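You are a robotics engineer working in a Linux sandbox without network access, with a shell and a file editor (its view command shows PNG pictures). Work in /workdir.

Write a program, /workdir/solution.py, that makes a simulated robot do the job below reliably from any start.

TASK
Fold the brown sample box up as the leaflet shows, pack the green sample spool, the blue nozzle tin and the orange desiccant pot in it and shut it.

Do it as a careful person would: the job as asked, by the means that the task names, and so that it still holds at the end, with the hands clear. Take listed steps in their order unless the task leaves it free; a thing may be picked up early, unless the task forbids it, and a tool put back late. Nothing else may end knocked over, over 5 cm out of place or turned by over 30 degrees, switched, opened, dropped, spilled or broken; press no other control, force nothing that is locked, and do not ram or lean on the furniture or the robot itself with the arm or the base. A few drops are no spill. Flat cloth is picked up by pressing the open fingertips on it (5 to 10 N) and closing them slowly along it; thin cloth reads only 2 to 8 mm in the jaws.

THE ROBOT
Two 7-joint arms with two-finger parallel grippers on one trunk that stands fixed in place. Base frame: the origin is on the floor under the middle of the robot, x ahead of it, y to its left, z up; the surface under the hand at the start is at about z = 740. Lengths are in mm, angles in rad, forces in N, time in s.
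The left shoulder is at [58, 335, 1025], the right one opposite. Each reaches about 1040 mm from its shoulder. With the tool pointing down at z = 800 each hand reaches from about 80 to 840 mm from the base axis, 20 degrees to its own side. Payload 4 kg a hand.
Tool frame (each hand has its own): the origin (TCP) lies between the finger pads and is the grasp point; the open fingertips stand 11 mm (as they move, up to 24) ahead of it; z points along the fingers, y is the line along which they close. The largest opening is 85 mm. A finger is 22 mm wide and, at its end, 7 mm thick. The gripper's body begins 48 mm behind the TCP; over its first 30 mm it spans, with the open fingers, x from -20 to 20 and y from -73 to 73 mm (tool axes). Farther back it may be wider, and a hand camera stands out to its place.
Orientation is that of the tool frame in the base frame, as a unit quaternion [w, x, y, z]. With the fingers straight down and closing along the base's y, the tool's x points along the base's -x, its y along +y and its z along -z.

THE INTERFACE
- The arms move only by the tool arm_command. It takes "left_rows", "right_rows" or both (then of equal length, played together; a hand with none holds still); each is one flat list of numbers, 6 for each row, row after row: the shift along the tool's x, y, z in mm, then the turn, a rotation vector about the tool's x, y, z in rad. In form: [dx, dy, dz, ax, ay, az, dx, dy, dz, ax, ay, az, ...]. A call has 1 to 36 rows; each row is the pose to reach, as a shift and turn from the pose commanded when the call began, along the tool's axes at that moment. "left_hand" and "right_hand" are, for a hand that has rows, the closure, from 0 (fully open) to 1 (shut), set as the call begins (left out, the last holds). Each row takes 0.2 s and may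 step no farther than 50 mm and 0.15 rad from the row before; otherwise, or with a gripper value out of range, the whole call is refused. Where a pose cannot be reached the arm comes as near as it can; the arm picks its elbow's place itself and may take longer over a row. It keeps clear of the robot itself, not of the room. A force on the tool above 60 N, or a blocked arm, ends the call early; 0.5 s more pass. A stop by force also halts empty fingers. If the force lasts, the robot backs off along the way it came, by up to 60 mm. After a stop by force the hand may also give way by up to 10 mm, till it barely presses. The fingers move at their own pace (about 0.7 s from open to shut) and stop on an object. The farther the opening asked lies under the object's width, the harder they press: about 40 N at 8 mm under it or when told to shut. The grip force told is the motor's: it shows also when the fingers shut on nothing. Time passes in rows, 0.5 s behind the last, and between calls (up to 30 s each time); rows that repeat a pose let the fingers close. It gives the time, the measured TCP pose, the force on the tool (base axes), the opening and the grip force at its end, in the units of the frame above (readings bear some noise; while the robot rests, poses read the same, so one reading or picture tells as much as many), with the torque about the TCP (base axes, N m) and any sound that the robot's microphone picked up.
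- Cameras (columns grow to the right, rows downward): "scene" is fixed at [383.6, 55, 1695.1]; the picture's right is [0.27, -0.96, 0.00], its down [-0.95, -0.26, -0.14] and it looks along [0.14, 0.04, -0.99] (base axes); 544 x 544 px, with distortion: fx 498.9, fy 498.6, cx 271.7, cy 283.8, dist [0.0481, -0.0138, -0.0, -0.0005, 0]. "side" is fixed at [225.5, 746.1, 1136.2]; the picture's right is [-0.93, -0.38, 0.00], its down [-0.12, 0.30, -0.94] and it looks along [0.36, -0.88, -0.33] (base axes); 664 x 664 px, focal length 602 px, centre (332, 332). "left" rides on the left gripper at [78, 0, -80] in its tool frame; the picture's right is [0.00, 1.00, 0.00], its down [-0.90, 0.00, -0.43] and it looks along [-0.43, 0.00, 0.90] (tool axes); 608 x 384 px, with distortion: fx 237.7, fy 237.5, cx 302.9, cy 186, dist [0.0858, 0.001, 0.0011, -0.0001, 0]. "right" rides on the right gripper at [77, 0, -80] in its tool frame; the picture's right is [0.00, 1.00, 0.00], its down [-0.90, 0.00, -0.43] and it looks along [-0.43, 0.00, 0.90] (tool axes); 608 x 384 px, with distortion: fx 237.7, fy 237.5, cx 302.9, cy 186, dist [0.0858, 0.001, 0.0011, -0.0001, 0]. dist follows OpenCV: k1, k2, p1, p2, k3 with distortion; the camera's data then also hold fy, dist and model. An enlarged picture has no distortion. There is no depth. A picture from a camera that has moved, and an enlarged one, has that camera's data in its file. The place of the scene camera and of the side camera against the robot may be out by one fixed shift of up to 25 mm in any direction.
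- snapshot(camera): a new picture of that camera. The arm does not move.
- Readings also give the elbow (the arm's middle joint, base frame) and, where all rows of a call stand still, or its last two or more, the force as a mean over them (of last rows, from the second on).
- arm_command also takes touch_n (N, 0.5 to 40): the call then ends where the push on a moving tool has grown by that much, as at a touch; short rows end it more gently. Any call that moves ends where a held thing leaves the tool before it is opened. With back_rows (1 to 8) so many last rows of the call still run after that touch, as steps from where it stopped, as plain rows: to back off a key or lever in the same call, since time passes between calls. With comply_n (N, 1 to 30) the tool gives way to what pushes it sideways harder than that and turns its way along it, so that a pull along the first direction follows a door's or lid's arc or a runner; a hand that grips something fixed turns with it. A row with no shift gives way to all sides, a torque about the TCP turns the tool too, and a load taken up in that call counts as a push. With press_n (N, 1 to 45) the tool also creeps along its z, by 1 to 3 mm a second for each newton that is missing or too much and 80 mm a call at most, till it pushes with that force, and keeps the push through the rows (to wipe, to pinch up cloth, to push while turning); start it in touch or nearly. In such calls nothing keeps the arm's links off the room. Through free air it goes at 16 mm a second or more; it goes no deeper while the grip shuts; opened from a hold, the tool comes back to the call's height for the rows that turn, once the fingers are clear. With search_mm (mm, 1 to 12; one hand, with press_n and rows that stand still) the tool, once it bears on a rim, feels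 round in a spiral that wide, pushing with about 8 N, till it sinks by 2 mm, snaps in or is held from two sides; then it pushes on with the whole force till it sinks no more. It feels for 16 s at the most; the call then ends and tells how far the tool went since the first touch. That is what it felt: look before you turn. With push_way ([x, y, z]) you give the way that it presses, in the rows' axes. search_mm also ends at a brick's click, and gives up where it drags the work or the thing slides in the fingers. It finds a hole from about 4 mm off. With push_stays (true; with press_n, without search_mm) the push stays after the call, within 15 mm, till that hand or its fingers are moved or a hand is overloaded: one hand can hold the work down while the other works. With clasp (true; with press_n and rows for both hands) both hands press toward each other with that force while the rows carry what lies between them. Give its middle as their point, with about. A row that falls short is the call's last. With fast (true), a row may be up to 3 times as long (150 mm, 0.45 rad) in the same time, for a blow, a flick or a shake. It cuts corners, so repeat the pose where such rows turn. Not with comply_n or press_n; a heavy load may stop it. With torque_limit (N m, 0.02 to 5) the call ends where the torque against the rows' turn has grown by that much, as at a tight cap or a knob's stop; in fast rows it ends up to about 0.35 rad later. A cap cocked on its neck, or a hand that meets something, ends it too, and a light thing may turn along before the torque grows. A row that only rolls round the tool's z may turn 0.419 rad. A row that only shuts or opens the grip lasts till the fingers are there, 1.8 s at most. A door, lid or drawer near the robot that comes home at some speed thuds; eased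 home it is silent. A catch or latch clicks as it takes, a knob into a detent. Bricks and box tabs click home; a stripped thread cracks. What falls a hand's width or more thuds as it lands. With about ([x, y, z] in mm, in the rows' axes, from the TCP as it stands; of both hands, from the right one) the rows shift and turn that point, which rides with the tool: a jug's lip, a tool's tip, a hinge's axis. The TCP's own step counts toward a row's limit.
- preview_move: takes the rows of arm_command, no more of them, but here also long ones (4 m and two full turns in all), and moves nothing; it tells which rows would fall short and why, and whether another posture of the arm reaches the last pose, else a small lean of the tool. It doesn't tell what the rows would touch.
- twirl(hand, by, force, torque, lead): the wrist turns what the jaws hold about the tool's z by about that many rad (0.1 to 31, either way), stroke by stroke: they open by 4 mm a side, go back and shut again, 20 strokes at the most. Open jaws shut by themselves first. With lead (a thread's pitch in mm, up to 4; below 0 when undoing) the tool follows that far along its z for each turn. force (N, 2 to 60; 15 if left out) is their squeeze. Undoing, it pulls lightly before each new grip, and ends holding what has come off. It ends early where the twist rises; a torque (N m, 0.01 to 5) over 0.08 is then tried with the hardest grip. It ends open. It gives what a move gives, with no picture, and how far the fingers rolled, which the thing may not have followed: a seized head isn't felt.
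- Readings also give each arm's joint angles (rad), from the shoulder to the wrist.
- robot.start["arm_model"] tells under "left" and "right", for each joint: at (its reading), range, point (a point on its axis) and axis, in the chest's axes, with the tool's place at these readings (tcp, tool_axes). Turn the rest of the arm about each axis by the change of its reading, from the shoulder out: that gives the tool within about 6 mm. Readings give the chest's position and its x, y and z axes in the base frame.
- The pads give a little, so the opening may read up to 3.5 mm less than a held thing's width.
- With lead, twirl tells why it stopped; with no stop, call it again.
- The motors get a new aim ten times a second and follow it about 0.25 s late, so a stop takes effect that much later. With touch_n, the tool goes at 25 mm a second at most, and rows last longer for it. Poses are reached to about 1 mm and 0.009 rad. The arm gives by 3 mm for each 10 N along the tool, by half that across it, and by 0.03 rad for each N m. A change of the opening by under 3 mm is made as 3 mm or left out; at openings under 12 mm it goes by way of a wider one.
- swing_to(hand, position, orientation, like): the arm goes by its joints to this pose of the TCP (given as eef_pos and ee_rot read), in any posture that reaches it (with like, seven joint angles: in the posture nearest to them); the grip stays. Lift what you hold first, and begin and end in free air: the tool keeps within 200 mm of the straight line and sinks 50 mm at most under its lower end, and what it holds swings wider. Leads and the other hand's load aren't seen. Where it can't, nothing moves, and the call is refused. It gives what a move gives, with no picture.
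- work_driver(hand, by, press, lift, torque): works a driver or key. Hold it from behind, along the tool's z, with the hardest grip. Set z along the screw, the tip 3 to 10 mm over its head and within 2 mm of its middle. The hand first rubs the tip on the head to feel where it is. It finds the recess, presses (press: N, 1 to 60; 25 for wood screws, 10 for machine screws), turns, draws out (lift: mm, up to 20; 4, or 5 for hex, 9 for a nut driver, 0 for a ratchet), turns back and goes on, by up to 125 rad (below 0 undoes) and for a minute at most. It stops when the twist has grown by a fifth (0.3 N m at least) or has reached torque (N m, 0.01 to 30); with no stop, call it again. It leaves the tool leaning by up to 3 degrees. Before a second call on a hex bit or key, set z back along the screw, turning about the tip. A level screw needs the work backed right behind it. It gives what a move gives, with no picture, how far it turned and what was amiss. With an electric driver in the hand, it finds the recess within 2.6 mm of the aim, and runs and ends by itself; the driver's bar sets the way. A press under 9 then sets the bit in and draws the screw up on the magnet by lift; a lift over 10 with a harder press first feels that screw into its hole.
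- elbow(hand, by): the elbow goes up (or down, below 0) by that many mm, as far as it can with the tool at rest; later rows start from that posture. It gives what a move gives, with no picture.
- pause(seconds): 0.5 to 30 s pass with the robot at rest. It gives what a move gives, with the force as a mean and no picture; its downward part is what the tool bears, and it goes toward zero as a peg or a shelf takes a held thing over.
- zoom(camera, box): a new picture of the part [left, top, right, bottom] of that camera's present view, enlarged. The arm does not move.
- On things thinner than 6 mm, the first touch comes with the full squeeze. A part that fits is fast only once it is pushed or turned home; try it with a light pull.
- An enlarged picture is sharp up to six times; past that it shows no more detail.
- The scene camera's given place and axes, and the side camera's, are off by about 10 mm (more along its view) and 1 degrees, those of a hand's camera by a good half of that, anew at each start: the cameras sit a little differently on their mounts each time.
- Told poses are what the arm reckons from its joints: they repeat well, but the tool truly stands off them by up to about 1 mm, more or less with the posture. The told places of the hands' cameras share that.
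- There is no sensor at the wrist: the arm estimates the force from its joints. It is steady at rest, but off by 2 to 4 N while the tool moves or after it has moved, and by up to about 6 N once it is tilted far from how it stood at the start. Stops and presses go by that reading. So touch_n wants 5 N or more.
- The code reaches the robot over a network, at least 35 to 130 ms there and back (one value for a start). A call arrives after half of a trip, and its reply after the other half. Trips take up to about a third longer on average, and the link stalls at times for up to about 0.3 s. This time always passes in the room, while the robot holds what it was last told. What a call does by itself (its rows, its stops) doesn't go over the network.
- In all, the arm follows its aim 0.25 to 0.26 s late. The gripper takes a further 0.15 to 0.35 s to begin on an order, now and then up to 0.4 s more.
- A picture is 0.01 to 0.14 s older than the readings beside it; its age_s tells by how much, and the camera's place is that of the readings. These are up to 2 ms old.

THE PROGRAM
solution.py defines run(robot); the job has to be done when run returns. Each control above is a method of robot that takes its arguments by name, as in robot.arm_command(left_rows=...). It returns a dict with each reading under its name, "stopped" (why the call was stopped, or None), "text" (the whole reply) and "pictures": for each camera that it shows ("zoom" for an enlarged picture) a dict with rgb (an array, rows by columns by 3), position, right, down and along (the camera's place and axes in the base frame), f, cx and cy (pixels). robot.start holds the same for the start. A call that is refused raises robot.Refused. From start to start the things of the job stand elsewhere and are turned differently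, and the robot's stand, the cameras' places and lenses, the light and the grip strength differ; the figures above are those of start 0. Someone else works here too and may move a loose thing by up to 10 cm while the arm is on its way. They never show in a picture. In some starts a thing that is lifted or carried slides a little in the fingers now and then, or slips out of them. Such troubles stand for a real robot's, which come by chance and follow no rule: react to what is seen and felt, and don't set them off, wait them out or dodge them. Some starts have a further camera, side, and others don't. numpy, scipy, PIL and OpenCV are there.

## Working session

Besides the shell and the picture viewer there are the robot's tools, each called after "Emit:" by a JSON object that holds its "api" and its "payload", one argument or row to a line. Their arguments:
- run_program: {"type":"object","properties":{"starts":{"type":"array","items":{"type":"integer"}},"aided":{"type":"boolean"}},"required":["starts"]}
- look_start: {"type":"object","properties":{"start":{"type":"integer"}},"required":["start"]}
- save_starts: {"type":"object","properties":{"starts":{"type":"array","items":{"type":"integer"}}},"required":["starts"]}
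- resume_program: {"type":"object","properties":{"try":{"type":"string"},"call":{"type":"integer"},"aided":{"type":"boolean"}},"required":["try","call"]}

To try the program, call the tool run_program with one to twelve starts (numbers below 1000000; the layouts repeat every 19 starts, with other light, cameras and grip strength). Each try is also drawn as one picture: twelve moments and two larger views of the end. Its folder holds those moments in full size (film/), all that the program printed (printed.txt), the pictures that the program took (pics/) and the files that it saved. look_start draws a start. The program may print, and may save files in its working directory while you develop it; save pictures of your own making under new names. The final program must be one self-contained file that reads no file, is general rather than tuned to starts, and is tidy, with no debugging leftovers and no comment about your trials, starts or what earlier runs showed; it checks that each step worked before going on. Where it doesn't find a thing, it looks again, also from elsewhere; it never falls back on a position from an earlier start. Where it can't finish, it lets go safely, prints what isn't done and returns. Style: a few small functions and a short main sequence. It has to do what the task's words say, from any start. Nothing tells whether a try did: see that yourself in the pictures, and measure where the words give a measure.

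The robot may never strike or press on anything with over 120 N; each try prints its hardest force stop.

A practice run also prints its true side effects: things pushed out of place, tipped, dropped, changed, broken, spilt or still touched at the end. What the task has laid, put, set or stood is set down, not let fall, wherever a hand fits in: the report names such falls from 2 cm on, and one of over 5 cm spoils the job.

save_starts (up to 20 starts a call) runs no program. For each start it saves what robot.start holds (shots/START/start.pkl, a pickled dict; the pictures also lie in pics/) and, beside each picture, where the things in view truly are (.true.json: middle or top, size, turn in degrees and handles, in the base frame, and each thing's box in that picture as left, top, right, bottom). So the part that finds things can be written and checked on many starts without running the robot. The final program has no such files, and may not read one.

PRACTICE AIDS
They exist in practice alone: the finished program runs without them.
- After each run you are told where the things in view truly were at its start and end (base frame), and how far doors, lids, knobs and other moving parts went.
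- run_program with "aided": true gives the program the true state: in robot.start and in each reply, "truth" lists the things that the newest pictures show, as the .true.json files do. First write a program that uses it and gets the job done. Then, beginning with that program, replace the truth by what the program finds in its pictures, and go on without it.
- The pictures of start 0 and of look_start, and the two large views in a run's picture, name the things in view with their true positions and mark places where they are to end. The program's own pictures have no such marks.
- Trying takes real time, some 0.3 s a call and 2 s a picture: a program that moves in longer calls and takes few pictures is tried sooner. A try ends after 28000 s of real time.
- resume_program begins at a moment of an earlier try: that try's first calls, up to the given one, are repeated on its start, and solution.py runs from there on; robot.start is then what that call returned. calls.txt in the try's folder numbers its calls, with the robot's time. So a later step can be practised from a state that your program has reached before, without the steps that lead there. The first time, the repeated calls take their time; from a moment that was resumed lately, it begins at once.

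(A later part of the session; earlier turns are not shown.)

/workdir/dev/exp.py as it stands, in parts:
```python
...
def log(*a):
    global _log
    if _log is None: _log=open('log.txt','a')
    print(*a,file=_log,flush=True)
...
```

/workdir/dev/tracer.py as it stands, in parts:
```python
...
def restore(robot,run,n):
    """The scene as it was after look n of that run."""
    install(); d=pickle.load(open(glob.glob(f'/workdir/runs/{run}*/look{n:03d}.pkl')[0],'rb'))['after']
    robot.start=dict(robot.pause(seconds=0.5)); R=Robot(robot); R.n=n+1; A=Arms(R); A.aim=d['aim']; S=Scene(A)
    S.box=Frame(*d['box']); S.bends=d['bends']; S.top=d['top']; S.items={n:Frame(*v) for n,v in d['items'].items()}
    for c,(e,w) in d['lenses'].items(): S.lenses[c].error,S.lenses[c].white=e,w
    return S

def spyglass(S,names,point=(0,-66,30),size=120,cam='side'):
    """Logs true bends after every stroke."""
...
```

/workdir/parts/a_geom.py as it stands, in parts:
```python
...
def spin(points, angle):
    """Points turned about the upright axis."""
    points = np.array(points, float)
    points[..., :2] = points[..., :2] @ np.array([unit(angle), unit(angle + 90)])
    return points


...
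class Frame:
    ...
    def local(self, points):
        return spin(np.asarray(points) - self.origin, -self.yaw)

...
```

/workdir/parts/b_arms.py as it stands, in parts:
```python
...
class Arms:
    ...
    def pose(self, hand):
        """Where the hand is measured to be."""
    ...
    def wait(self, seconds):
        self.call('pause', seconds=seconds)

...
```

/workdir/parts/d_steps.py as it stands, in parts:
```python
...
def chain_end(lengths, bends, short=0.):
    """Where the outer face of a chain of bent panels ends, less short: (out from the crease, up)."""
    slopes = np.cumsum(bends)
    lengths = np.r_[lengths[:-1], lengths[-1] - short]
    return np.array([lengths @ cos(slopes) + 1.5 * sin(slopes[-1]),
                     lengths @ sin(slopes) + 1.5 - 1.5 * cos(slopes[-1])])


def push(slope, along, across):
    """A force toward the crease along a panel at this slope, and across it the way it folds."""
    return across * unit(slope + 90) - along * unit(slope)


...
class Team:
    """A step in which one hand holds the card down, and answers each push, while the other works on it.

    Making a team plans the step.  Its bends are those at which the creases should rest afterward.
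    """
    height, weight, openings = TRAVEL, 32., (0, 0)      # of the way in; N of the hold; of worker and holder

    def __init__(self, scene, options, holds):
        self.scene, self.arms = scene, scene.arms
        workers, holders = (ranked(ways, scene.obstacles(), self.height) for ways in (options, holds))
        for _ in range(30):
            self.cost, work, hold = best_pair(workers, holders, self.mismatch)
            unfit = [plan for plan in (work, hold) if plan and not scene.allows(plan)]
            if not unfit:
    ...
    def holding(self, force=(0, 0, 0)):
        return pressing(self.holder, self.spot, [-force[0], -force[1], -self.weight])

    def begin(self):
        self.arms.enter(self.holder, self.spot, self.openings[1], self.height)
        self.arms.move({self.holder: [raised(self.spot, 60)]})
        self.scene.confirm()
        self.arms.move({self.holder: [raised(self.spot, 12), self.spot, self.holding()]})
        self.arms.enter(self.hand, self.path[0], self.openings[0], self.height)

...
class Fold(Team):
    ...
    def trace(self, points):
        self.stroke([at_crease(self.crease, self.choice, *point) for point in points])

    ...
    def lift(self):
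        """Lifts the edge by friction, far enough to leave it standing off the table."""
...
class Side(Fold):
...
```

```bash
cd /workdir; cat parts/e_main.py dev/tracer.py dev/show.py dev/load.py dev/off.py dev/replay.py; cat solution.py
```

```text
# ---------------------------------------------------------------- moving things

class Solo:
    """A step for one hand.  Making it plans it."""
    bends = {}

    def __init__(self, scene, options, but=None):
        self.scene, self.arms = scene, scene.arms
        plan = next(filter(scene.allows, ranked(options, scene.obstacles(but))[:30]), None)
        if not plan:
            raise Trouble('no hand can get there')
        self.cost, self.hand, self.choice, self.path, _ = plan

    def end(self):
        self.arms.park(self.hand)


def grasp(frame, size, heading, lean, height=0.):
    """The pose and opening of jaws that hold an item standing in this frame, at this height."""
    width = size[heading % 180 == 0]
    up = 5 + FINGER * abs(sin(lean)) - drawback(width)
    aside = (up - size[2] / 2) * np.tan(np.radians(lean))
    return frame.pose([*aside * unit(heading), up + height], heading, lean * unit(heading)), width


def walls(box):
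    """Small balls that cover the tray's walls."""
    corners = [(44, 69), (91.5, 66), (91.5, -66), (-91.5, -66), (-91.5, 66), (-44, 69)]
    rim = refine(np.pad(corners, [(0, 0), (0, 4)]), 8)[:, :3]
    return np.array([[*box.world(point + [0, 0, z]), 3] for point in rim for z in (10, 25, 40)])


class Pack(Solo):
    """Picks an item up and sets it down at its place in the tray."""

    def __init__(self, scene, name):
        self.name, self.item, (size, place, _, _) = name, scene.items[name], ITEMS[name]
        obstacles, options = np.vstack([scene.obstacles(name), walls(scene.box)]), []
        for heading, lean, turn in itertools.product(range(0, 360, 15), (0, -12, 12, -24, 24), (0, 180)):
            if size[0] == size[1] or heading % 90 == 0:
                goal = scene.box.part(*place, turn + (90 if size[0] != size[1] else -heading))
                (pick, width), (put, _) = grasp(self.item, size, heading, lean), grasp(goal, size, heading, lean, 3)
                put[3] = pick[3] + wrap(put[3] - pick[3])
                room = min(gap(arm_balls('left', np.array([pick, raised(pick, 30)]), width + slack), obstacles[:, :3], obstacles[:, 3])
                           for slack in (0, 22))
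                path = [pick, pick + [0, 0, 49, 0, 0, 0], put + [0, 0, 46, 0, 0, 0], put]
                options.append((abs(put[3] - pick[3]) / 90 + max(0, 8 - room) * 2, width, path))
        super().__init__(scene, options, name)

    def begin(self):
        """Hovers over the item and aims by the hand's own camera."""
        self.arms.enter(self.hand, self.path[0], self.choice + 22)
        self.arms.move({self.hand: [self.path[1]] * 2})
        item = find_item(self.scene.view(self.hand), ITEMS[self.name], self.item.origin, 14)
        if not item or not item.near(Frame(*self.item.origin[:2], item.yaw), 14):
            raise Trouble(f'the {self.name} has been moved')
        self.path[:2, :3] += item.origin - self.item.origin

    def work(self):
        pick, up, over, put = self.path
        self.arms.move({self.hand: [up, pick]})
        self.arms.grip(self.hand, self.choice - 6)
        if abs(self.arms.opening(self.hand) - self.choice + 1) > 4:
            raise Trouble(f'the {self.name} is not in the fingers')
        self.arms.move({self.hand: [up, over, put + [0, 0, 8, 0, 0, 0], put]}, step=30, carrying=True)

    def end(self):
        self.arms.grip(self.hand, self.choice + 12)
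        super().end()

    def done(self):
        return self.scene.packed(self.name)


class Slide(Solo):
    """Slides the box through these frames: the tray by its front wall, the flat blank under the fingertips."""

    def __init__(self, scene, frames):
        self.goal, self.tray = frames[-1], scene.bends.get('inner wall', 0) > 70
        if self.tray:
            options = [(0., None, [frame.pose([0, -65.6, 15], heading) for frame in frames]) for heading in (0, 180)]
        else:
            options = holder_options(scene.box, [[scene.box.local(frame.world([0, 35, FLOOR])) for frame in frames]])
        super().__init__(scene, options)

    def begin(self):
        self.arms.enter(self.hand, self.path[0], 30 * self.tray)
        self.arms.move({self.hand: [raised(self.path[0], 60)]})
        self.scene.confirm()

    def work(self):
        self.arms.move({self.hand: [raised(self.path[0], 12), self.path[0]]})
        self.arms.grip(self.hand, 0)
        self.scene.box = self.goal
        path = [pressing(self.hand, pose, [0, 0, 0 if self.tray else -15]) for pose in self.path]
        self.arms.move({self.hand: path + [self.path[-1]]}, step=20, carrying=True)

    def end(self):
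        self.arms.grip(self.hand, 30 * self.tray)
        super().end()

    def done(self):
        return self.scene.box.near(self.goal, 30)


def route(box, x, y, yaw):
    """Frames that lead from the box's to this one, turning about the middle of the open box."""
    start, goal = box.part(0, 100, 0), Frame(x, y, box.yaw + wrap(yaw - box.yaw)).part(0, 100, 0)
    way = np.linspace([*start.origin[:2], start.yaw], [*goal.origin[:2], goal.yaw], 16)
    return [Frame(*values).part(0, -100, 0) for values in way]


def blank_routes(scene):
    """Ways to drag the blank a little, each with what speaks against it."""
    for shift in itertools.product(range(-180, 61, 20), range(-120, 121, 30)):
        x, y = scene.box.origin[:2] + shift
        if x > scene.top[0, 0] + 95:
            yield 10 * any(shift) + np.hypot(*shift) / 12 + np.hypot(x - 480, y) / 15, route(scene.box, x, y, scene.box.yaw)


def tray_routes(scene):
    """Ways to turn the tray so that its lid lies to the left, where both hands reach all of it."""
    for x, y, yaw in itertools.product(scene.top[0, 0] + np.arange(80, 300, 25), range(-140, 61, 25), (-12, 0)):
        yield np.hypot(x - min(490, scene.top[1, 0] - 270), y + 30) / 10, route(scene.box, x, y, yaw)


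def make_room(scene, steps, routes):
    """Slides the box, if that helps, to where these steps are easiest."""
    trial, rated = copy.copy(scene), []
    trial.arms = None
    for cost, frames in sorted(routes(scene), key=lambda option: option[0]):
        if len(rated) < 4 and scene.passable(frames):
            trial.box = frames[-1]
            trial.items = {name: frame for name, frame in scene.items.items() if not scene.packed(name)}
            try:
                cost += Slide(scene, frames).cost / 2 + sum(kind(trial, *details).cost for kind, *details in steps)
                rated.append((cost, frames))
            except Trouble:
                pass
    if not rated:
        raise Trouble('there is no place where the hands can do that')
    frames = min(rated, key=lambda option: option[0])[1]
    if not frames[-1].near(scene.box, 1):
        attempt(scene, Slide(scene, frames))


# ---------------------------------------------------------------- the job

TRAY = [(Side, 'left'), (Side, 'right'), (Ears, 'left'), (Ears, 'right'), (Front,), (Lock,)]
LID = [(Wing, 'left'), (Wing, 'right'), (Flap,), (Back,), (Shut,)]


def attempt(scene, step):
    """Does a step, clears the hands and looks whether it has worked."""
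    try:
        step.begin()
        step.work()
    except Trouble as trouble:
        print(f'{type(step).__name__}: {trouble}')
    step.end()
    scene.look(step.bends)
    return step.done()


def work_through(scene, steps):
    for kind, *details in steps:
        if not any(attempt(scene, kind(scene, *details)) for _ in range(4)):
            raise Trouble(f'step "{kind.__name__} {" ".join(details)}" keeps failing')


def run(robot):
    arms = Arms(robot)
    scene = Scene(arms)
    try:
        arms.park(*HANDS)
        scene.survey()
        make_room(scene, TRAY, blank_routes)
        work_through(scene, TRAY)
        work_through(scene, [(Pack, name) for name in ITEMS])
        make_room(scene, LID, tray_routes)
        work_through(scene, LID)
        print('The box is packed and shut.')
    except Trouble as trouble:
        print(f'Not done: {trouble}')
"""Runs the real program with logging against the truth (when aided)."""
import load
from exp import *
import time,traceback,json
N=[0]; LAST={}
def tb():
    b=TRUE.get('brown sample box'); return b and Frame(*b['centre'][:2],b['yaw'])
NAMES={'lid flap':'flap','left lid wing':'left wing','right lid wing':'right wing'}
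def true_bends(): return {NAMES.get(n,n):t['now'] for n,t in TRUE.items() if 'now' in t}
class Robot:
    def __init__(s,r): s.r=r; s.start=r.start; s.Refused=r.Refused; take(r.start); s.clock=0; s.n=0
    def __getattr__(s,name):
        def f(**k):
            r=getattr(s.r,name)(**k); s.n+=1; LAST['new']=take(r) if name in('snapshot','zoom') else {}; s.clock=r.get('clock',s.clock)
            if name in('snapshot','zoom'): c='zoom' if name=='zoom' else k['camera']; LAST[c]=r['pictures'][c]; LAST[c+'_new']=LAST['new']
            h=re.findall('heard:.*',r['text'])
            if r.get('stopped') or h or 'short by' in r['text']: log(f"   t{s.clock:.0f} #{s.n}",(r.get('stopped') or '')[:70],*h,*[x[:150] for x in re.findall('.*short by.*',r['text'])])
            return r
        return f
def pack(p): return {**p,'rgb':cv2.imencode('.png',p['rgb'])[1]}
def state(S): return dict(box=np.r_[S.box.origin[:2],S.box.yaw],bends=dict(S.bends),top=S.top,items={n:np.r_[f.origin[:2],f.yaw] for n,f in S.items.items()},lenses={c:(l.error.copy(),l.white) for c,l in S.lenses.items()},aim={h:a.copy() for h,a in S.arms.aim.items()})
def install():
    look=Scene.look
    def look2(S,aims={}):
        before=state(S); t=time.time()
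        try: look(S,aims)
        finally:
            R=S.arms.robot; T=tb(); B=true_bends(); new=set(LAST.get('scene_new',{}))|set(LAST.get('zoom_new',{})); new={NAMES.get(n,n) for n in new}
            pickle.dump(dict(before=before,after=state(S),aims=aims,wide=pack(LAST['scene']),close=pack(LAST['zoom']),true=dict(TRUE),new=new),open(f'look{R.n:03d}.pkl','wb'))
            d=lambda f,g:np.r_[g.local(f.origin)[:2],wrap(f.yaw-g.yaw)]
            msg=f'  look t{R.clock:.0f} #{R.n} box {np.r_[S.box.origin[:2],S.box.yaw]}'
            if T: msg+=f' err {d(S.box,T)} '+' '.join(f"{short(n)}={B[n]:.0f}"+(f'~{S.bends[n]:.0f}' if n in aims else '') for n in B if n in aims or (abs(B[n])>1.5 and abs(B[n]-LAST.get('B',{}).get(n,0))>4))
            else: msg+=' '+' '.join(f'{short(n)}~{S.bends[n]:.0f}' for n in aims)
            LAST['B']=B
            for n in ITEMS:
                f=S.items.get(n); t=TRUE.get(n)
                if not f: msg+=f' NO {n[-4:]}'
                elif t and np.linalg.norm(f.origin[:2]-t['centre'][:2])>5: msg+=f" {n[-4:]} off {f.origin[:2]-t['centre'][:2]}"
                if t and t.get('tilt',0)>10: msg+=f" {n[-4:]} tilt {t['tilt']}"
            log(msg)
    Scene.look=look2
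    att=load.attempt
    def att2(S,step):
        log(type(step).__name__,getattr(step,'name',''),step.hand,f'{step.cost:.0f}',step.choice if step.choice is not None else '')
        ok=att(S,step)
        if not ok: log('  NOT DONE')
        if isinstance(step,Pack) and tb() and step.name in TRUE: log('   at',tb().local(np.array(TRUE[step.name]['centre'])-[0,0,740]))
        return ok
    load.attempt=att2
    fi=load.find_item
    def fi2(view,item,middle,stray):
        f=fi(view,item,middle,stray)
        if stray<20:
            n=[n for n in ITEMS if ITEMS[n] is item][0]; t=TRUE.get(n)
            log('   hover',f and (round(f.score,2),f.origin[:2]-middle[:2]),t and f and f.origin[:2]-t['centre'][:2])
        return f
    load.find_item=fi2
    load.print=lambda *a:log('  !',*a)
def traced(robot):
    install()
    try: load.run(Robot(robot))
    except Exception: log(traceback.format_exc())
def restore(robot,run,n):
    """The scene as it was after look n of that run."""
    install(); d=pickle.load(open(glob.glob(f'/workdir/runs/{run}*/look{n:03d}.pkl')[0],'rb'))['after']
    robot.start=dict(robot.pause(seconds=0.5)); R=Robot(robot); R.n=n+1; A=Arms(R); A.aim=d['aim']; S=Scene(A)
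    S.box=Frame(*d['box']); S.bends=d['bends']; S.top=d['top']; S.items={n:Frame(*v) for n,v in d['items'].items()}
    for c,(e,w) in d['lenses'].items(): S.lenses[c].error,S.lenses[c].white=e,w
    return S

def spyglass(S,names,point=(0,-66,30),size=120,cam='side'):
    """Logs true bends after every stroke."""
    R=S.arms.robot; stroke=Team.stroke
    def lk(tag=''):
        new=view(R.r,S.box.world(point),size,cam); B=true_bends(); R.n+=1
        log(f'    t{R.clock:.0f}',tag,' '.join(f"{short(n)}={B[n]:.0f}"+('' if n in {NAMES.get(k,k) for k in new} else '?') for n in names if n in B),*[f'{h[0]} {spin(S.arms.give(h),-S.box.yaw)} w{S.arms.opening(h):.0f}' for h in HANDS])
    def st(T,*a,**k): stroke(T,*a,**k); lk()
    Team.stroke=st; return lk
import sys,glob,cv2,numpy as np,os
d=sorted(glob.glob('/workdir/runs/*'),key=os.path.getmtime)[-1] if len(sys.argv)<2 or sys.argv[1]=='-' else glob.glob('/workdir/runs/'+sys.argv[1]+'*')[0]
pat=sys.argv[2] if len(sys.argv)>2 else 'zoom'
W=int(sys.argv[3]) if len(sys.argv)>3 else 400
print(d)
if os.path.exists(d+'/log.txt') and len(sys.argv)<5: print(open(d+'/log.txt').read())
fs=[f for f in sorted(glob.glob(d+'/pics/*.png')) if any(p in os.path.basename(f) for p in pat.split(',')) and not os.path.basename(f).startswith('000')]
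if fs:
    ims=[]
    for f in fs:
        im=cv2.imread(f); im=cv2.resize(im,(W,int(W*im.shape[0]/im.shape[1])),interpolation=cv2.INTER_AREA)
        cv2.putText(im,os.path.basename(f)[:-4],(3,14),0,.5,(0,255,255),1); ims.append(im)
    H=max(i.shape[0] for i in ims); ims=[cv2.copyMakeBorder(i,0,H-i.shape[0],0,0,0) for i in ims]
    c=min(len(ims),max(1,1600//W)); ims+=[np.zeros_like(ims[0])]*(-len(ims)%c)
    cv2.imwrite('/tmp/a.png',np.vstack([np.hstack(ims[i:i+c]) for i in range(0,len(ims),c)]))
import glob
for _f in sorted(glob.glob('/workdir/parts/*.py')): exec(compile(open(_f).read(),_f,'exec'))
np.set_printoptions(precision=1,suppress=True,linewidth=200)
from replay import *
CLOTH={}
def layout(j):
    T=true_things(j); S=Scene(None); b=T['brown sample box']; S.box=Frame(*b['centre'][:2],b['yaw'])
    S.items={n:Frame(*T[n]['centre'][:2],T[n]['yaw']) for n in ITEMS}
    S.top=np.array(TOPS[j%19],float).reshape(2,2); return S
def measure(j):
    out=[]
    for k in (j,j+19):
        s=pickle.load(open(f'/workdir/shots/{k}/start.pkl','rb')); T=true_things(j); L=Lens(); v=View(s['pictures']['scene'],L)
        b=T['brown sample box']; H=Frame(*b['centre'][:2],b['yaw'])
        F,_=match(v,brown,list(folded({}).values()),H.origin,50,H.yaw+np.arange(-2,3)); L.error[3:]=v.camera()[1]@(H.origin-F.origin)
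        out.append(v)
    return out
TOPS=[(f,r,b,r+588) for f,r,b in [(310,-260,805),(310,-260,802),(408,-210,902),(408,-260,927),(458,-310,952),(358,-310,855),(258,-210,758),(408,-310,935),(310,-360,805),(258,-160,712),(258,-260,760),(358,-260,860),(408,-210,895),(358,-160,864),(358,-260,850),(408,-260,875),(258,-260,743),(408,-160,925),(358,-210,840)]]
def costs(S,steps):
    o=[]
    for k,*a in steps:
        try: t=k(S,*a); o.append(f'{t.hand[0]}{t.cost:.0f}')
        except Trouble as e: o.append('X'+str(e)[3])
    return o
from exp import *
import rect,glob,json,os,time
def true_things(j):
    j%=19
    return {t['name']:t for c in ('scene','left','right','side') for k in (j,j+19) for t in (json.load(open(f'/workdir/shots/{k}/pics/000_{c}.true.json'))['things'] if os.path.exists(f'/workdir/shots/{k}/pics/000_{c}.true.json') else [])}
def pics(run): return [(f[:-4].split('_')[-1],rect.load(f[:-4])) for f in sorted(glob.glob(run+'/pics/*.png')) if not os.path.basename(f).startswith('000')]
def diff(F,t): return np.r_[F.origin[:2]-t['centre'][:2],wrap(F.yaw-t['yaw'])]
def calibrated(run):
    L={c:Lens() for c in ('scene',*HANDS)}; L['zoom']=L['scene']
    P=pics(run)[:8]; P=P[:2]+[p for p in P[2:] if p[0] in HANDS]
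    V=[View(p,L[c]) for c,p in P]
    sol=[(c,1) for c in folded({}).values()]
    F,sc=match(V[0],V[0].card(),sol,np.array([520,0.]),300,range(-180,180,4),6)
    F,n0=fit_box([V[1]],F,{})
    G,s2=match(V[3],V[3].card(),sol,F.origin,60,F.yaw+np.arange(-3,4),4)
    L['scene'].error[3:]=V[0].camera()[1]@(G.origin-F.origin)
    H,n=fit_box(V[1:],G,{},[L[c].error for c in ('scene',*HANDS)])
    return L,V,H
def lenses(run):
    d,h=pickle.load(open(run+'/cal.pkl','rb')); L={c:Lens() for c in d}
    for c in d: L[c].error,L[c].white=d[c]
    return L,Frame(*h)
import sys; sys.path.insert(0,'/workdir/dev')
from tracer import *
def run(robot):
    S=restore(robot,'065',22); A=S.arms
    stroke=Team.stroke
    lk=spyglass(S,['left side','left front ear','left back ear'],(-92,0,20),130); Team.stroke=stroke
    T=Side(S,'left'); T.begin(); T.lift(); lk('lifted')
    def pts(end): 
        return [(np.maximum(chain_end(T.lengths,[s],8*(s>=90))-[0,8*(s<90)],[-np.inf,1]),push(s,4*max(0,cos(s)),4)) for s in np.linspace(20,end,12)]
    i=0
    for end,force,hold in ((149,8,5),(149,8,25),(155,12,5),(160,16,5),(165,22,5)):
        P=pts(end); T.trace(P[i:]+[(P[-1][0],push(end,0,force))]); A.wait(hold); lk(f'held {end} {force} {hold}')
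        T.trace([(p,) for p,_ in P[:3:-1]]); i=4; lk('rest')
    A.wait(30); lk('later'); T.end()
```

```bash
cd /workdir; ls runs | tail -12; cat runs/068_start24/log.txt; cat runs/068_start24/printed.txt | tail -30; tail -20 runs/068_start24/calls.txt | cut -c1-260; cat dev/exp.py
```

```text
063_start19
063_start20
063_start21
064_start22
064_start23
064_start27
064_start32
064_start35
065_start24
066_start24
067_start24
068_start24
   t54 #33 stopped in row 7 (right hand): the force on the tool passed its limit 
Traceback (most recent call last):
  File "solution.py", line 7, in run
    T=Side(S,'left'); T.begin(); T.lift(); lk('lifted')
                                 ~~~~~~^^
  File "/workdir/parts/d_steps.py", line 127, in lift
    self.trace(points[:7])
    ~~~~~~~~~~^^^^^^^^^^^^
  File "/workdir/parts/d_steps.py", line 107, in trace
    self.stroke([at_crease(self.crease, self.choice, *point) for point in points])
    ~~~~~~~~~~~^^^^^^^^^^^^^^^^^^^^^^^^^^^^^^^^^^^^^^^^^^^^^^^^^^^^^^^^^^^^^^^^^^^
  File "/workdir/parts/d_steps.py", line 66, in stroke
    self.arms.move({self.hand: work, self.holder: [self.holding(force) for _, force in steps]},
    ~~~~~~~~~~~~~~^^^^^^^^^^^^^^^^^^^^^^^^^^^^^^^^^^^^^^^^^^^^^^^^^^^^^^^^^^^^^^^^^^^^^^^^^^^^^
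  File "/workdir/parts/b_arms.py", line 135, in move
    raise Trouble(stop)
load.Trouble: stopped in row 7 (right hand): the force on the tool passed its limit at 60 N (the readings are from after the stop); the commanded pose is now the measured one
14 22.9 s snapshot
15 24.7 s arm_command
16 24.8 s snapshot
17 29.5 s arm_command
18 30.9 s arm_command
19 30.9 s snapshot
20 34.4 s arm_command
21 37.1 s snapshot
22 37.3 s zoom
23 38.4 s pause
24 38.9 s preview_move
25 38.9 s preview_move
26 44.0 s arm_command
27 44.8 s arm_command
28 44.8 s snapshot
29 46.3 s arm_command
30 49.4 s arm_command
31 50.6 s arm_command
32 51.5 s arm_command
33 53.7 s arm_command
from load import *
import pickle
_log=None
def log(*a):
    global _log
    if _log is None: _log=open('log.txt','a')
    print(*a,file=_log,flush=True)
def short(n): return {'lid':'lid','lid flap':'flap','front wall':'fw','wall top':'top','inner wall':'iw','back wall':'bw'}.get(n,''.join(w[0] for w in n.split()).upper())
TRUE={}
def take(rep):
    new={t['name'].replace('brown sample box ',''):t for t in rep.get('truth',[]) or []}
    TRUE.update(new); return new
def truth(robot,tag='',cam='scene'):
    new=take(robot.snapshot(camera=cam)); b=TRUE['brown sample box']
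    log(tag,'BOX',b['centre'],b['yaw'],b['tilt'],' '.join(f"{short(n)}={t['now']:.0f}" for n,t in sorted(new.items()) if abs(t.get('now',0))>0.5))
    return Frame(b['centre'][0],b['centre'][1],b['yaw'])
def resume(robot):
    robot.start=dict(robot.pause(seconds=0.5)); return Arms(robot)
def say(A,F,*hs,tag=''):
    for h in hs: log(f"  {tag} t{A.reading['clock']:.0f} {h[0]} tip",F.local(A.pose(h)[:3]),'give',spin(A.give(h),-F.yaw),'F',spin(A.reading[h+'_contact_force'],-F.yaw),'w',A.opening(h))
_cams={}
def view(robot,p,size=130,cam='side'):
    if cam not in _cams or cam in HANDS: _cams[cam]=robot.snapshot(camera=cam)['pictures'][cam]
    c=_cams[cam]; H,W=c['rgb'].shape[:2]
    d=p+[0,0,740]-c['position']; z=d@c['along']; u=c['cx']+c['f']*(d@c['right'])/z; v=c['cy']+c['f']*(d@c['down'])/z; r=size*c['f']/z
    return take(robot.zoom(camera=cam,box=[int(max(0,u-r)),int(max(0,v-r)),int(min(W,u+r)),int(min(H,v+r))]))
class Aided:
    """Stands in for the vision."""
    def __init__(s,robot): s.robot=robot; take(robot.start); s.look()
    def look(s,tag=''):
        s.box=truth(s.robot,tag); return s.box
    def item(s,name):
        t=TRUE[name]; return Frame(*t['centre'][:2],t['yaw'])
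    def obstacles(s,but=None):
        return np.array([[*t['centre'][:2],t['centre'][2]-740,np.hypot(*t['size'][:2])/2*(0.75 if 'tin' not in n else 1)] for n,t in TRUE.items() if n in ITEMS and n!=but]+[[0,0,-999,1]])

def spy(A):
    """Logs stops and sounds."""
    call=A.call
    def c(control,**k):
        r=call(control,**k)
        h=re.findall('heard:.*',r['text'])
        if r['stopped'] or h or 'short by' in r['text']: log(f"  t{r['clock']:.0f}",(r['stopped'] or '')[:70],h,re.findall('.*short by.*',r['text']))
        return r
    A.call=c; return A
def items(F): log('  items',{n.split()[-1]:(F.local(np.array(t['centre'])-[0,0,740]).round().tolist(),round(wrap(t['yaw']-F.yaw)),t['tilt']) for n,t in TRUE.items() if n in ITEMS})
```

```bash
cd /workdir; cat runs/065_start24/log.txt; sed -n 20,45p runs/065_start24/calls.txt | cut -c1-200; ls runs/068_start24 runs/068_start24/pics
```

```text
  look t34 #22 box [510.9 -54.5 -69.2] err [ 0.1 -1.2 -0.2] 
Side  left 8 (0, 0, (0, 0))
  look t90 #41 box [511.  -54.1 -69.2] err [-0.3 -1.  -0.2] LS=85~88 LBE=-12 LFE=-12
Side  right 7 (0, 0, (0, 0))
  look t132 #60 box [511.1 -54.  -69.3] err [-0.4 -0.9 -0.3] RFE=-12 RS=85~85 RBE=-12
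Ears  left 9 (90, (0, 0))
  look t173 #76 box [511.1 -54.1 -69.3] err [-0.3 -0.9 -0.3] LBE=80~88 LFE=75~88
Ears  right 10 (0, array([10.,  0.]))
  look t216 #92 box [510.8 -53.7 -69.3] err [ 0.2 -1.3 -0.3] RFE=77~88 RS=77 RBE=77~88
Front  right 16 (20, 0, (0, 0))
  look t260 #113 box [510.2 -54.4 -69.2] err [ 0.7 -2.2 -0.2] top=9~27 fw=49~49 iw=24~7
Lock  left 23 (-35, -90, -10)
   t282 #120  [] ["left hand out of reach, approached as far as the arm can: row 2 (row 2: the arm would meet the robot's body; short by 22.0 mm and 0.0 rad)"]
  ! Lock: a pose is out of reach
  look t289 #125 box [507.4 -55.9 -69.4] err [ 0.6 -0.9  0.6] top=9~27 fw=49~48 iw=24~6
  NOT DONE
Lock  left 23 (-35, -90, -10)
   t296 #129 stopped in row 4 (right hand): the force on the tool passed its limit at 71 N (the reading [] []
  ! Lock: stopped in row 4 (right hand): the force on the tool passed its limit at 71 N (the readings are from after the stop); the commanded pose is now the measured one
  look t299 #132 box [508.8 -55.2 -69.4] err [ 0.1 -0.2  0.6] top=9~27 fw=49~48 iw=24~6
  NOT DONE
Lock  left 23 (-35, -90, -10)
   t312 #138  [] ["left hand out of reach, approached as far as the arm can: row 2 (row 2: the arm would meet the robot's body; short by 31.0 mm and 0.0 rad)"]
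  ! Lock: a pose is out of reach
  look t319 #143 box [505.6 -57.  -69.6] err [ 0.8 -0.7  0.4] top=9~27 fw=48~48 iw=24~6
  NOT DONE
Lock  left 23 (-35, -90, -10)
   t327 #147 stopped in row 4 (right hand): the force on the tool passed its limit at 77 N (the reading [] []
  ! Lock: stopped in row 4 (right hand): the force on the tool passed its limit at 77 N (the readings are from after the stop); the commanded pose is now the measured one
  look t332 #151 box [509.4 -54.4 -69.4] err [ 0.2 -0.8  0.6] top=9~27 fw=48~48 iw=24~6
  NOT DONE
  ! Not done: step "Lock " keeps failing
20 34.4 s arm_command
21 37.1 s snapshot
22 37.3 s zoom
23 56.0 s arm_command
24 56.7 s arm_command
25 56.8 s snapshot
26 58.3 s arm_command
27 61.4 s arm_command
28 62.5 s arm_command
29 63.5 s arm_command
30 65.4 s arm_command
31 67.2 s arm_command
32 69.7 s pause
33 71.7 s arm_command
34 74.8 s arm_command
35 80.3 s pause
36 82.5 s arm_command
37 85.4 s arm_command
38 86.2 s arm_command
39 89.7 s arm_command
40 89.7 s snapshot
41 89.9 s zoom
42 95.8 s arm_command
43 97.3 s arm_command
44 97.3 s snapshot
45 98.8 s arm_command
runs/068_start24:
calls.txt
film
film.png
log.txt
pics
printed.txt
solution.py

runs/068_start24/pics:
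028_zoom.json
028_zoom.png
035_scene.json
035_scene.png
```

```bash
cd /workdir; cat > solution.py <<'EOF'
import sys; sys.path.insert(0,'/workdir/dev')
from tracer import *
def run(robot):
    S=restore(robot,'065',22); A=S.arms
    stroke=Team.stroke
    lk=spyglass(S,['left side','left front ear','left back ear'],(-92,0,20),130); Team.stroke=stroke
    call=A.call
    def c(control,**k):
        r=call(control,**k); log('      ',control[:5],*[f"{h[0]} F{spin(r[h+'_contact_force'],-S.box.yaw)} tip{S.box.local(A.pose(h)[:3])}" for h in HANDS]); return r
    A.call=c
    T=Side(S,'left'); log(T.hand,T.choice,T.holder,S.box.local(T.spot[:3]),T.spot, spin(T.holding()[:3]-T.spot[:3],-S.box.yaw)); T.begin(); T.lift(); lk('lifted')
    def pts(end): 
        return [(np.maximum(chain_end(T.lengths,[s],8*(s>=90))-[0,8*(s<90)],[-np.inf,1]),push(s,4*max(0,cos(s)),4)) for s in np.linspace(20,end,12)]
    i=0
    for end,force,hold in ((149,8,5),(149,8,25),(155,12,5),(160,16,5),(165,22,5)):
        P=pts(end); T.trace(P[i:]+[(P[-1][0],push(end,0,force))]); A.wait(hold); lk(f'held {end} {force} {hold}')
        T.trace([(p,) for p,_ in P[:3:-1]]); i=4; lk('rest')
    A.wait(30); lk('later'); T.end()
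EOF
sed -i 's/^    height, weight, openings = TRAVEL, 32., (0, 0) /    height, weight, openings = TRAVEL, 28., (0, 0) /' parts/d_steps.py; grep -n "height, weight, openings = " parts/d_steps.py
```

```text
33:    height, weight, openings = TRAVEL, 28., (0, 0)      # of the way in; N of the hold; of worker and holder
```

Emit:
{"api": "resume_program", "payload": {
  "try": "065_start24",
  "call": 22,
  "aided": true
}}

```text
start 24: the program ran to its end; ended at 175 s after 51 calls; force stops 0; side effects: none; picture: runs/069_start24/film.png
truly, at the start (base frame, mm): brown sample box middle [512.0, -54.0, 741.0], turned -69.0 degrees; green sample spool middle [559.0, 197.0, 752.0], turned 22.0 degrees; brown sample box inside top [513.0, -53.0, 743.0], turned -69.0 degrees; blue nozzle tin middle [422.0, -258.0, 750.0], turned -37.0 degrees; orange desiccant pot middle [642.0, -249.0, 754.0], turned -116.0 degrees; brown sample box right front ear middle [466.0, -191.0, 741.0], turned to -0.0 degrees (shut 90.0, open 0.0); brown sample box left side middle [472.0, 51.0, 741.0], turned to 0.0 degrees (shut 90.0, open 0.0); brown sample box left back ear middle [555.0, 82.0, 741.0], turned to 0.0 degrees (shut 90.0, open 0.0); brown sample box left front ear middle [387.0, 19.0, 741.0], turned to -0.0 degrees (shut 90.0, open 0.0); brown sample box right side middle [551.0, -159.0, 741.0], turned to 0.0 degrees (shut 90.0, open 0.0); brown sample box wall top middle [405.0, -94.0, 741.0], turned to -0.0 degrees (shut 90.0, open 0.0); brown sample box front wall middle [428.0, -86.0, 741.0], turned to -0.0 degrees (shut 90.0, open 0.0); brown sample box inner wall middle [383.0, -102.0, 741.0], turned to -0.0 degrees (shut 90.0, open 0.0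); brown sample box left lid wing middle [641.0, 104.0, 741.0], turned to 0.0 degrees (shut 90.0, open 0.0); brown sample box right back ear middle [634.0, -127.0, 741.0], turned to 0.0 degrees (shut 90.0, open 0.0); brown sample box back wall middle [596.0, -22.0, 741.0], turned to -0.0 degrees (shut 90.0, open 0.0)
truly, at the end (base frame, mm): brown sample box middle [511.0, -53.0, 741.0], turned -69.0 degrees; green sample spool middle [559.0, 197.0, 752.0], turned 22.0 degrees; brown sample box inside top [513.0, -53.0, 743.0], turned -69.0 degrees; blue nozzle tin middle [422.0, -258.0, 750.0], turned -37.0 degrees; orange desiccant pot middle [642.0, -249.0, 754.0], turned -116.0 degrees; brown sample box right front ear middle [465.0, -190.0, 742.0], turned to 0.0 degrees (shut 90.0, open 0.0); yellow cloth middle [613.0, 479.0, 758.0], its own corners [[541.0, 550.0, 743.0], [611.0, 472.0, 743.0], [738.0, 434.0, 743.0], [544.0, 466.0, 743.0]], 25% lying open; brown sample box inner wall middle [383.0, -101.0, 742.0], turned to -0.0 degrees (shut 90.0, open 0.0); brown sample box wall top middle [405.0, -93.0, 742.0], turned to -0.0 degrees (shut 90.0, open 0.0); brown sample box right side middle [551.0, -158.0, 742.0], turned to 0.4 degrees (shut 90.0, open 0.0); brown sample box front wall middle [427.0, -85.0, 742.0], turned to 0.1 degrees (shut 90.0, open 0.0); brown sample box left back ear middle [551.0, 75.0, 764.0], turned to -45.1 degrees (shut 90.0, open 0.0); brown sample box left front ear middle [395.0, 18.0, 764.0], turned to -45.0 degrees (shut 90.0, open 0.0); brown sample box left side middle [480.0, 30.0, 762.0], turned to 96.5 degrees (shut 90.0, open 0.0); brown sample box right back ear middle [634.0, -126.0, 742.0], turned to 0.8 degrees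 (shut 90.0, open 0.0)
truly, parts that move: brown sample box right front ear turns from 90 (shut) to 0 (open) degrees: -0 at the start, -0 to 0.1 on the way, 0 at the end; brown sample box left side turns from 90 (shut) to 0 (open) degrees: 0 at the start, 0 to 161.2 on the way, 96.5 at the end; brown sample box left back ear turns from 90 (shut) to 0 (open) degrees: 0 at the start, -78.9 to 0.1 on the way, -45.1 at the end; brown sample box left front ear turns from 90 (shut) to 0 (open) degrees: -0 at the start, -78.9 to -0 on the way, -45 at the end; brown sample box right side turns from 90 (shut) to 0 (open) degrees: 0 at the start, 0 to 0.4 on the way, 0.4 at the end; brown sample box wall top turns from 90 (shut) to 0 (open) degrees: -0 at the start, -0 to -0 on the way, -0 at the end; brown sample box front wall turns from 90 (shut) to 0 (open) degrees: -0 at the start, -0 to 0.1 on the way, 0.1 at the end; brown sample box inner wall turns from 90 (shut) to 0 (open) degrees: -0 at the start, -0 to -0 on the way, -0 at the end
```

```bash
cd /workdir; python3 dev/show.py - zoom 400; tail -5 $(ls -dt runs/* | head -1)/printed.txt
```

```text
/workdir/runs/069_start24
left (0, 0, (0, 0)) right [55.   0.   2.5] [ 530.4 -105.9    2.5   20.8    0.     0. ] [  0.6  -6.8 -17.4]
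       arm_c l F[ 0.9 -0.7 -0.2] tip[-481.5   11.9  169.8] r F[ 0.6 -1.2 -0.2] tip[55.1  1.3 94.7]
       arm_c l F[ 0.6 -0.9  0. ] tip[-481.3   11.6  169.9] r F[ 0.2 -0.4  0.7] tip[54.6  0.7 60.2]
       arm_c l F[ 0.8 -0.6 -0.7] tip[-481.5   11.3  170. ] r F[ 0.7 -0.4 27. ] tip[55.2  0.6  2.4]
       arm_c l F[-0.1 -1.  -0.5] tip[-151.9    0.3   95.7] r F[ 0.9 -0.4 27.5] tip[55.2  0.6  2.4]
       arm_c l F[0.9 1.9 3.6] tip[-151.6    0.1   -0.1] r F[ 0.8 -0.4 27.4] tip[55.2  0.6  2.4]
       arm_c l F[-15.4  -0.9   5.9] tip[-143.9    0.7   -0.2] r F[15.8  0.7 28.4] tip[55.2  0.6  2.3]
       arm_c l F[ 0.1 -0.   0.5] tip[-128.6   -0.8   21.1] r F[ 7.6 -0.2 28.5] tip[48.4  0.9  2.3]
       arm_c l F[-0.1  0.4  0.5] tip[-151.2   -0.4    1.3] r F[-6.1 -0.3 27.5] tip[48.3  0.9  2.4]
       arm_c l F[0.  0.6 4.6] tip[-152.    -1.1   -0.4] r F[-6.1 -0.3 27.3] tip[48.4  0.8  2.4]
       arm_c l F[-25.1  -0.4   7.4] tip[-148.4    0.3    0. ] r F[12.7 -1.3 28.3] tip[49.5  1.   2.5]
       arm_c l F[-19.6  -1.7   6.1] tip[-148.3    0.3   -0.1] r F[12.7 -1.3 28.5] tip[49.6  1.   2.5]
       arm_c l F[-15.9  -0.4   5.1] tip[-141.5    0.3   20.1] r F[11.6 -0.8 28.2] tip[49.5  1.1  2.5]
       arm_c l F[-6.3  1.9  3.4] tip[-125.7   -0.7   31.6] r F[ 6.3 -1.2 28.4] tip[49.6  1.1  2.5]
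       pause l F[-5.8  1.8  3.1] tip[-125.3   -1.    31.3] r F[ 6.5 -1.3 28.3] tip[49.6  1.1  2.5]
       arm_c l F[1.  0.8 0.2] tip[-156.3   -0.4    1. ] r F[-4.5 -0.6 28. ] tip[49.6  1.1  2.3]
    t65 lifted LS=34 LFE=0 LBE=0 l [-0.9 -0.4  0. ] w0 r [-6.   7.8 17.2] w0
       arm_c l F[-9.5 -1.2 10.5] tip[-81.1  -0.9  22.7] r F[-0.9 -0.4 27.8] tip[49.8  1.   2.3]
       pause l F[-6.8 -0.3  7.7] tip[-79.6  -0.8  21.3] r F[-0.8 -0.5 27.8] tip[50.   1.   2.3]
    t74 held 149 8 5 LS=146 LFE=-28 LBE=-27 l [-2.4  0.2  4.8] w0 r [-2.1  7.8 17.1] w0
       arm_c l F[0.5 0.4 0.4] tip[-124.9   -0.2   31.8] r F[-4.7 -0.2 27.6] tip[50.   1.1  2.3]
    t76 rest LS=85 LFE=-12 LBE=-12 l [-0.3 -0.2  0.9] w0 r [-5.6  7.8 17.2] w0
       arm_c l F[-5.9  0.3 11.2] tip[-79.   -0.5  21.9] r F[ 0.2  0.5 27.7] tip[50.1  1.   2.3]
       pause l F[-3.6  0.2  8.5] tip[-77.9  -0.6  20.5] r F[ 0.2  0.3 27.7] tip[50.5  0.9  2.3]
    t104 held 149 8 25 LS=148 LFE=-36 LBE=-36 l [-0.7  0.3  4. ] w0 r [-1.6  7.7 17.1] w0
       arm_c l F[0.4 0.6 0. ] tip[-124.8   -1.    31.3] r F[-3.7 -0.8 27.6] tip[50.5  0.9  2.3]
    t106 rest LS=89 LFE=-19 LBE=-19 l [-0.2 -1.   0.4] w0 r [-5.1  7.6 17.2] w0
       arm_c l F[-7.7 -1.4 16.5] tip[-77.2  -0.4  19.6] r F[ 1.3 -0.3 27.5] tip[50.6  1.   2.2]
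       pause l F[-1.8  1.7  9.3] tip[-75.   -0.4  15.3] r F[ 1.3 -0.5 27.8] tip[50.6  1.   2.2]
    t114 held 155 12 5 LS=158 LFE=-69 LBE=-69 l [0.4 1.1 4.2] w0 r [-0.7  7.7 17. ] w0
       arm_c l F[ 1.6  0.  -0.8] tip[-123.2   -0.8   32.6] r F[-3.4 -1.  27.9] tip[50.7  0.9  2.3]
    t116 rest LS=93 LFE=-37 LBE=-37 l [-0.1 -0.8  1.1] w0 r [-4.9  7.7 17.2] w0
       arm_c l F[-4.4 -0.5 14.9] tip[-75.2  -1.1  13.6] r F[ 1.5 -0.3 27.3] tip[50.6  1.   2.2]
       pause l F[-3.7 -0.3 14.7] tip[-75.1  -1.   13.4] r F[ 1.6 -0.3 27.5] tip[50.7  0.9  2.2]
    t124 held 160 16 5 LS=160 LFE=-77 LBE=-77 l [-0.3  1.   7.4] w0 r [-0.2  7.7 17. ] w0
       arm_c l F[0.3 0.6 0.2] tip[-122.5   -0.3   32.2] r F[-4.  -0.5 27.8] tip[50.7  0.9  2.3]
    t127 rest LS=96 LFE=-43 LBE=-43 l [-0.5 -0.3  0.2] w0 r [-4.9  7.6 17.2] w0
       arm_c l F[-7.  -1.2 23.4] tip[-75.1  -0.8  12.6] r F[ 1.   0.6 27. ] tip[50.8  0.9  2.2]
       pause l F[-7.2 -1.1 23.9] tip[-75.   -0.8  12.5] r F[ 1.3  0.5 27.3] tip[51.   0.9  2.2]
    t134 held 165 22 5 LS=161 LFE=-79 LBE=-79 l [-0.2  2.1 13.1] w0 r [ 0.2  7.7 17. ] w0
       arm_c l F[ 0.6  0.3 -1.1] tip[-121.3   -0.8   32.6] r F[-3.9 -0.4 27.6] tip[51.   1.   2.6]
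    t137 rest LS=96 LFE=-45 LBE=-45 l [-0.6 -0.8  0.1] w0 r [-4.6  7.8 17.5] w0
       pause l F[ 0.8  0.4 -1. ] tip[-121.3   -0.8   32.4] r F[-3.5 -0.5 27.8] tip[51.5  0.9  2.6]
    t167 later LS=96 LFE=-45 LBE=-45 l [-0.6 -0.8 -0.1] w0 r [-4.1  7.7 17.5] w0
       arm_c l F[-0.3  0.4  0.7] tip[-481.6   10.9  170.3] r F[-3.6 -0.5 27.8] tip[51.5  1.   2.6]
       arm_c l F[-0.5  0.6  0.2] tip[-481.3   11.1  170.2] r F[ 0.6 -1.3  2.9] tip[54.7  0.3  2.9]
       arm_c l F[ 0.8  0.2 -0.4] tip[-481.3   11.2  170.2] r F[ 0.2 -0.5 -0.5] tip[ 265.6 -273.1  170.2]
```

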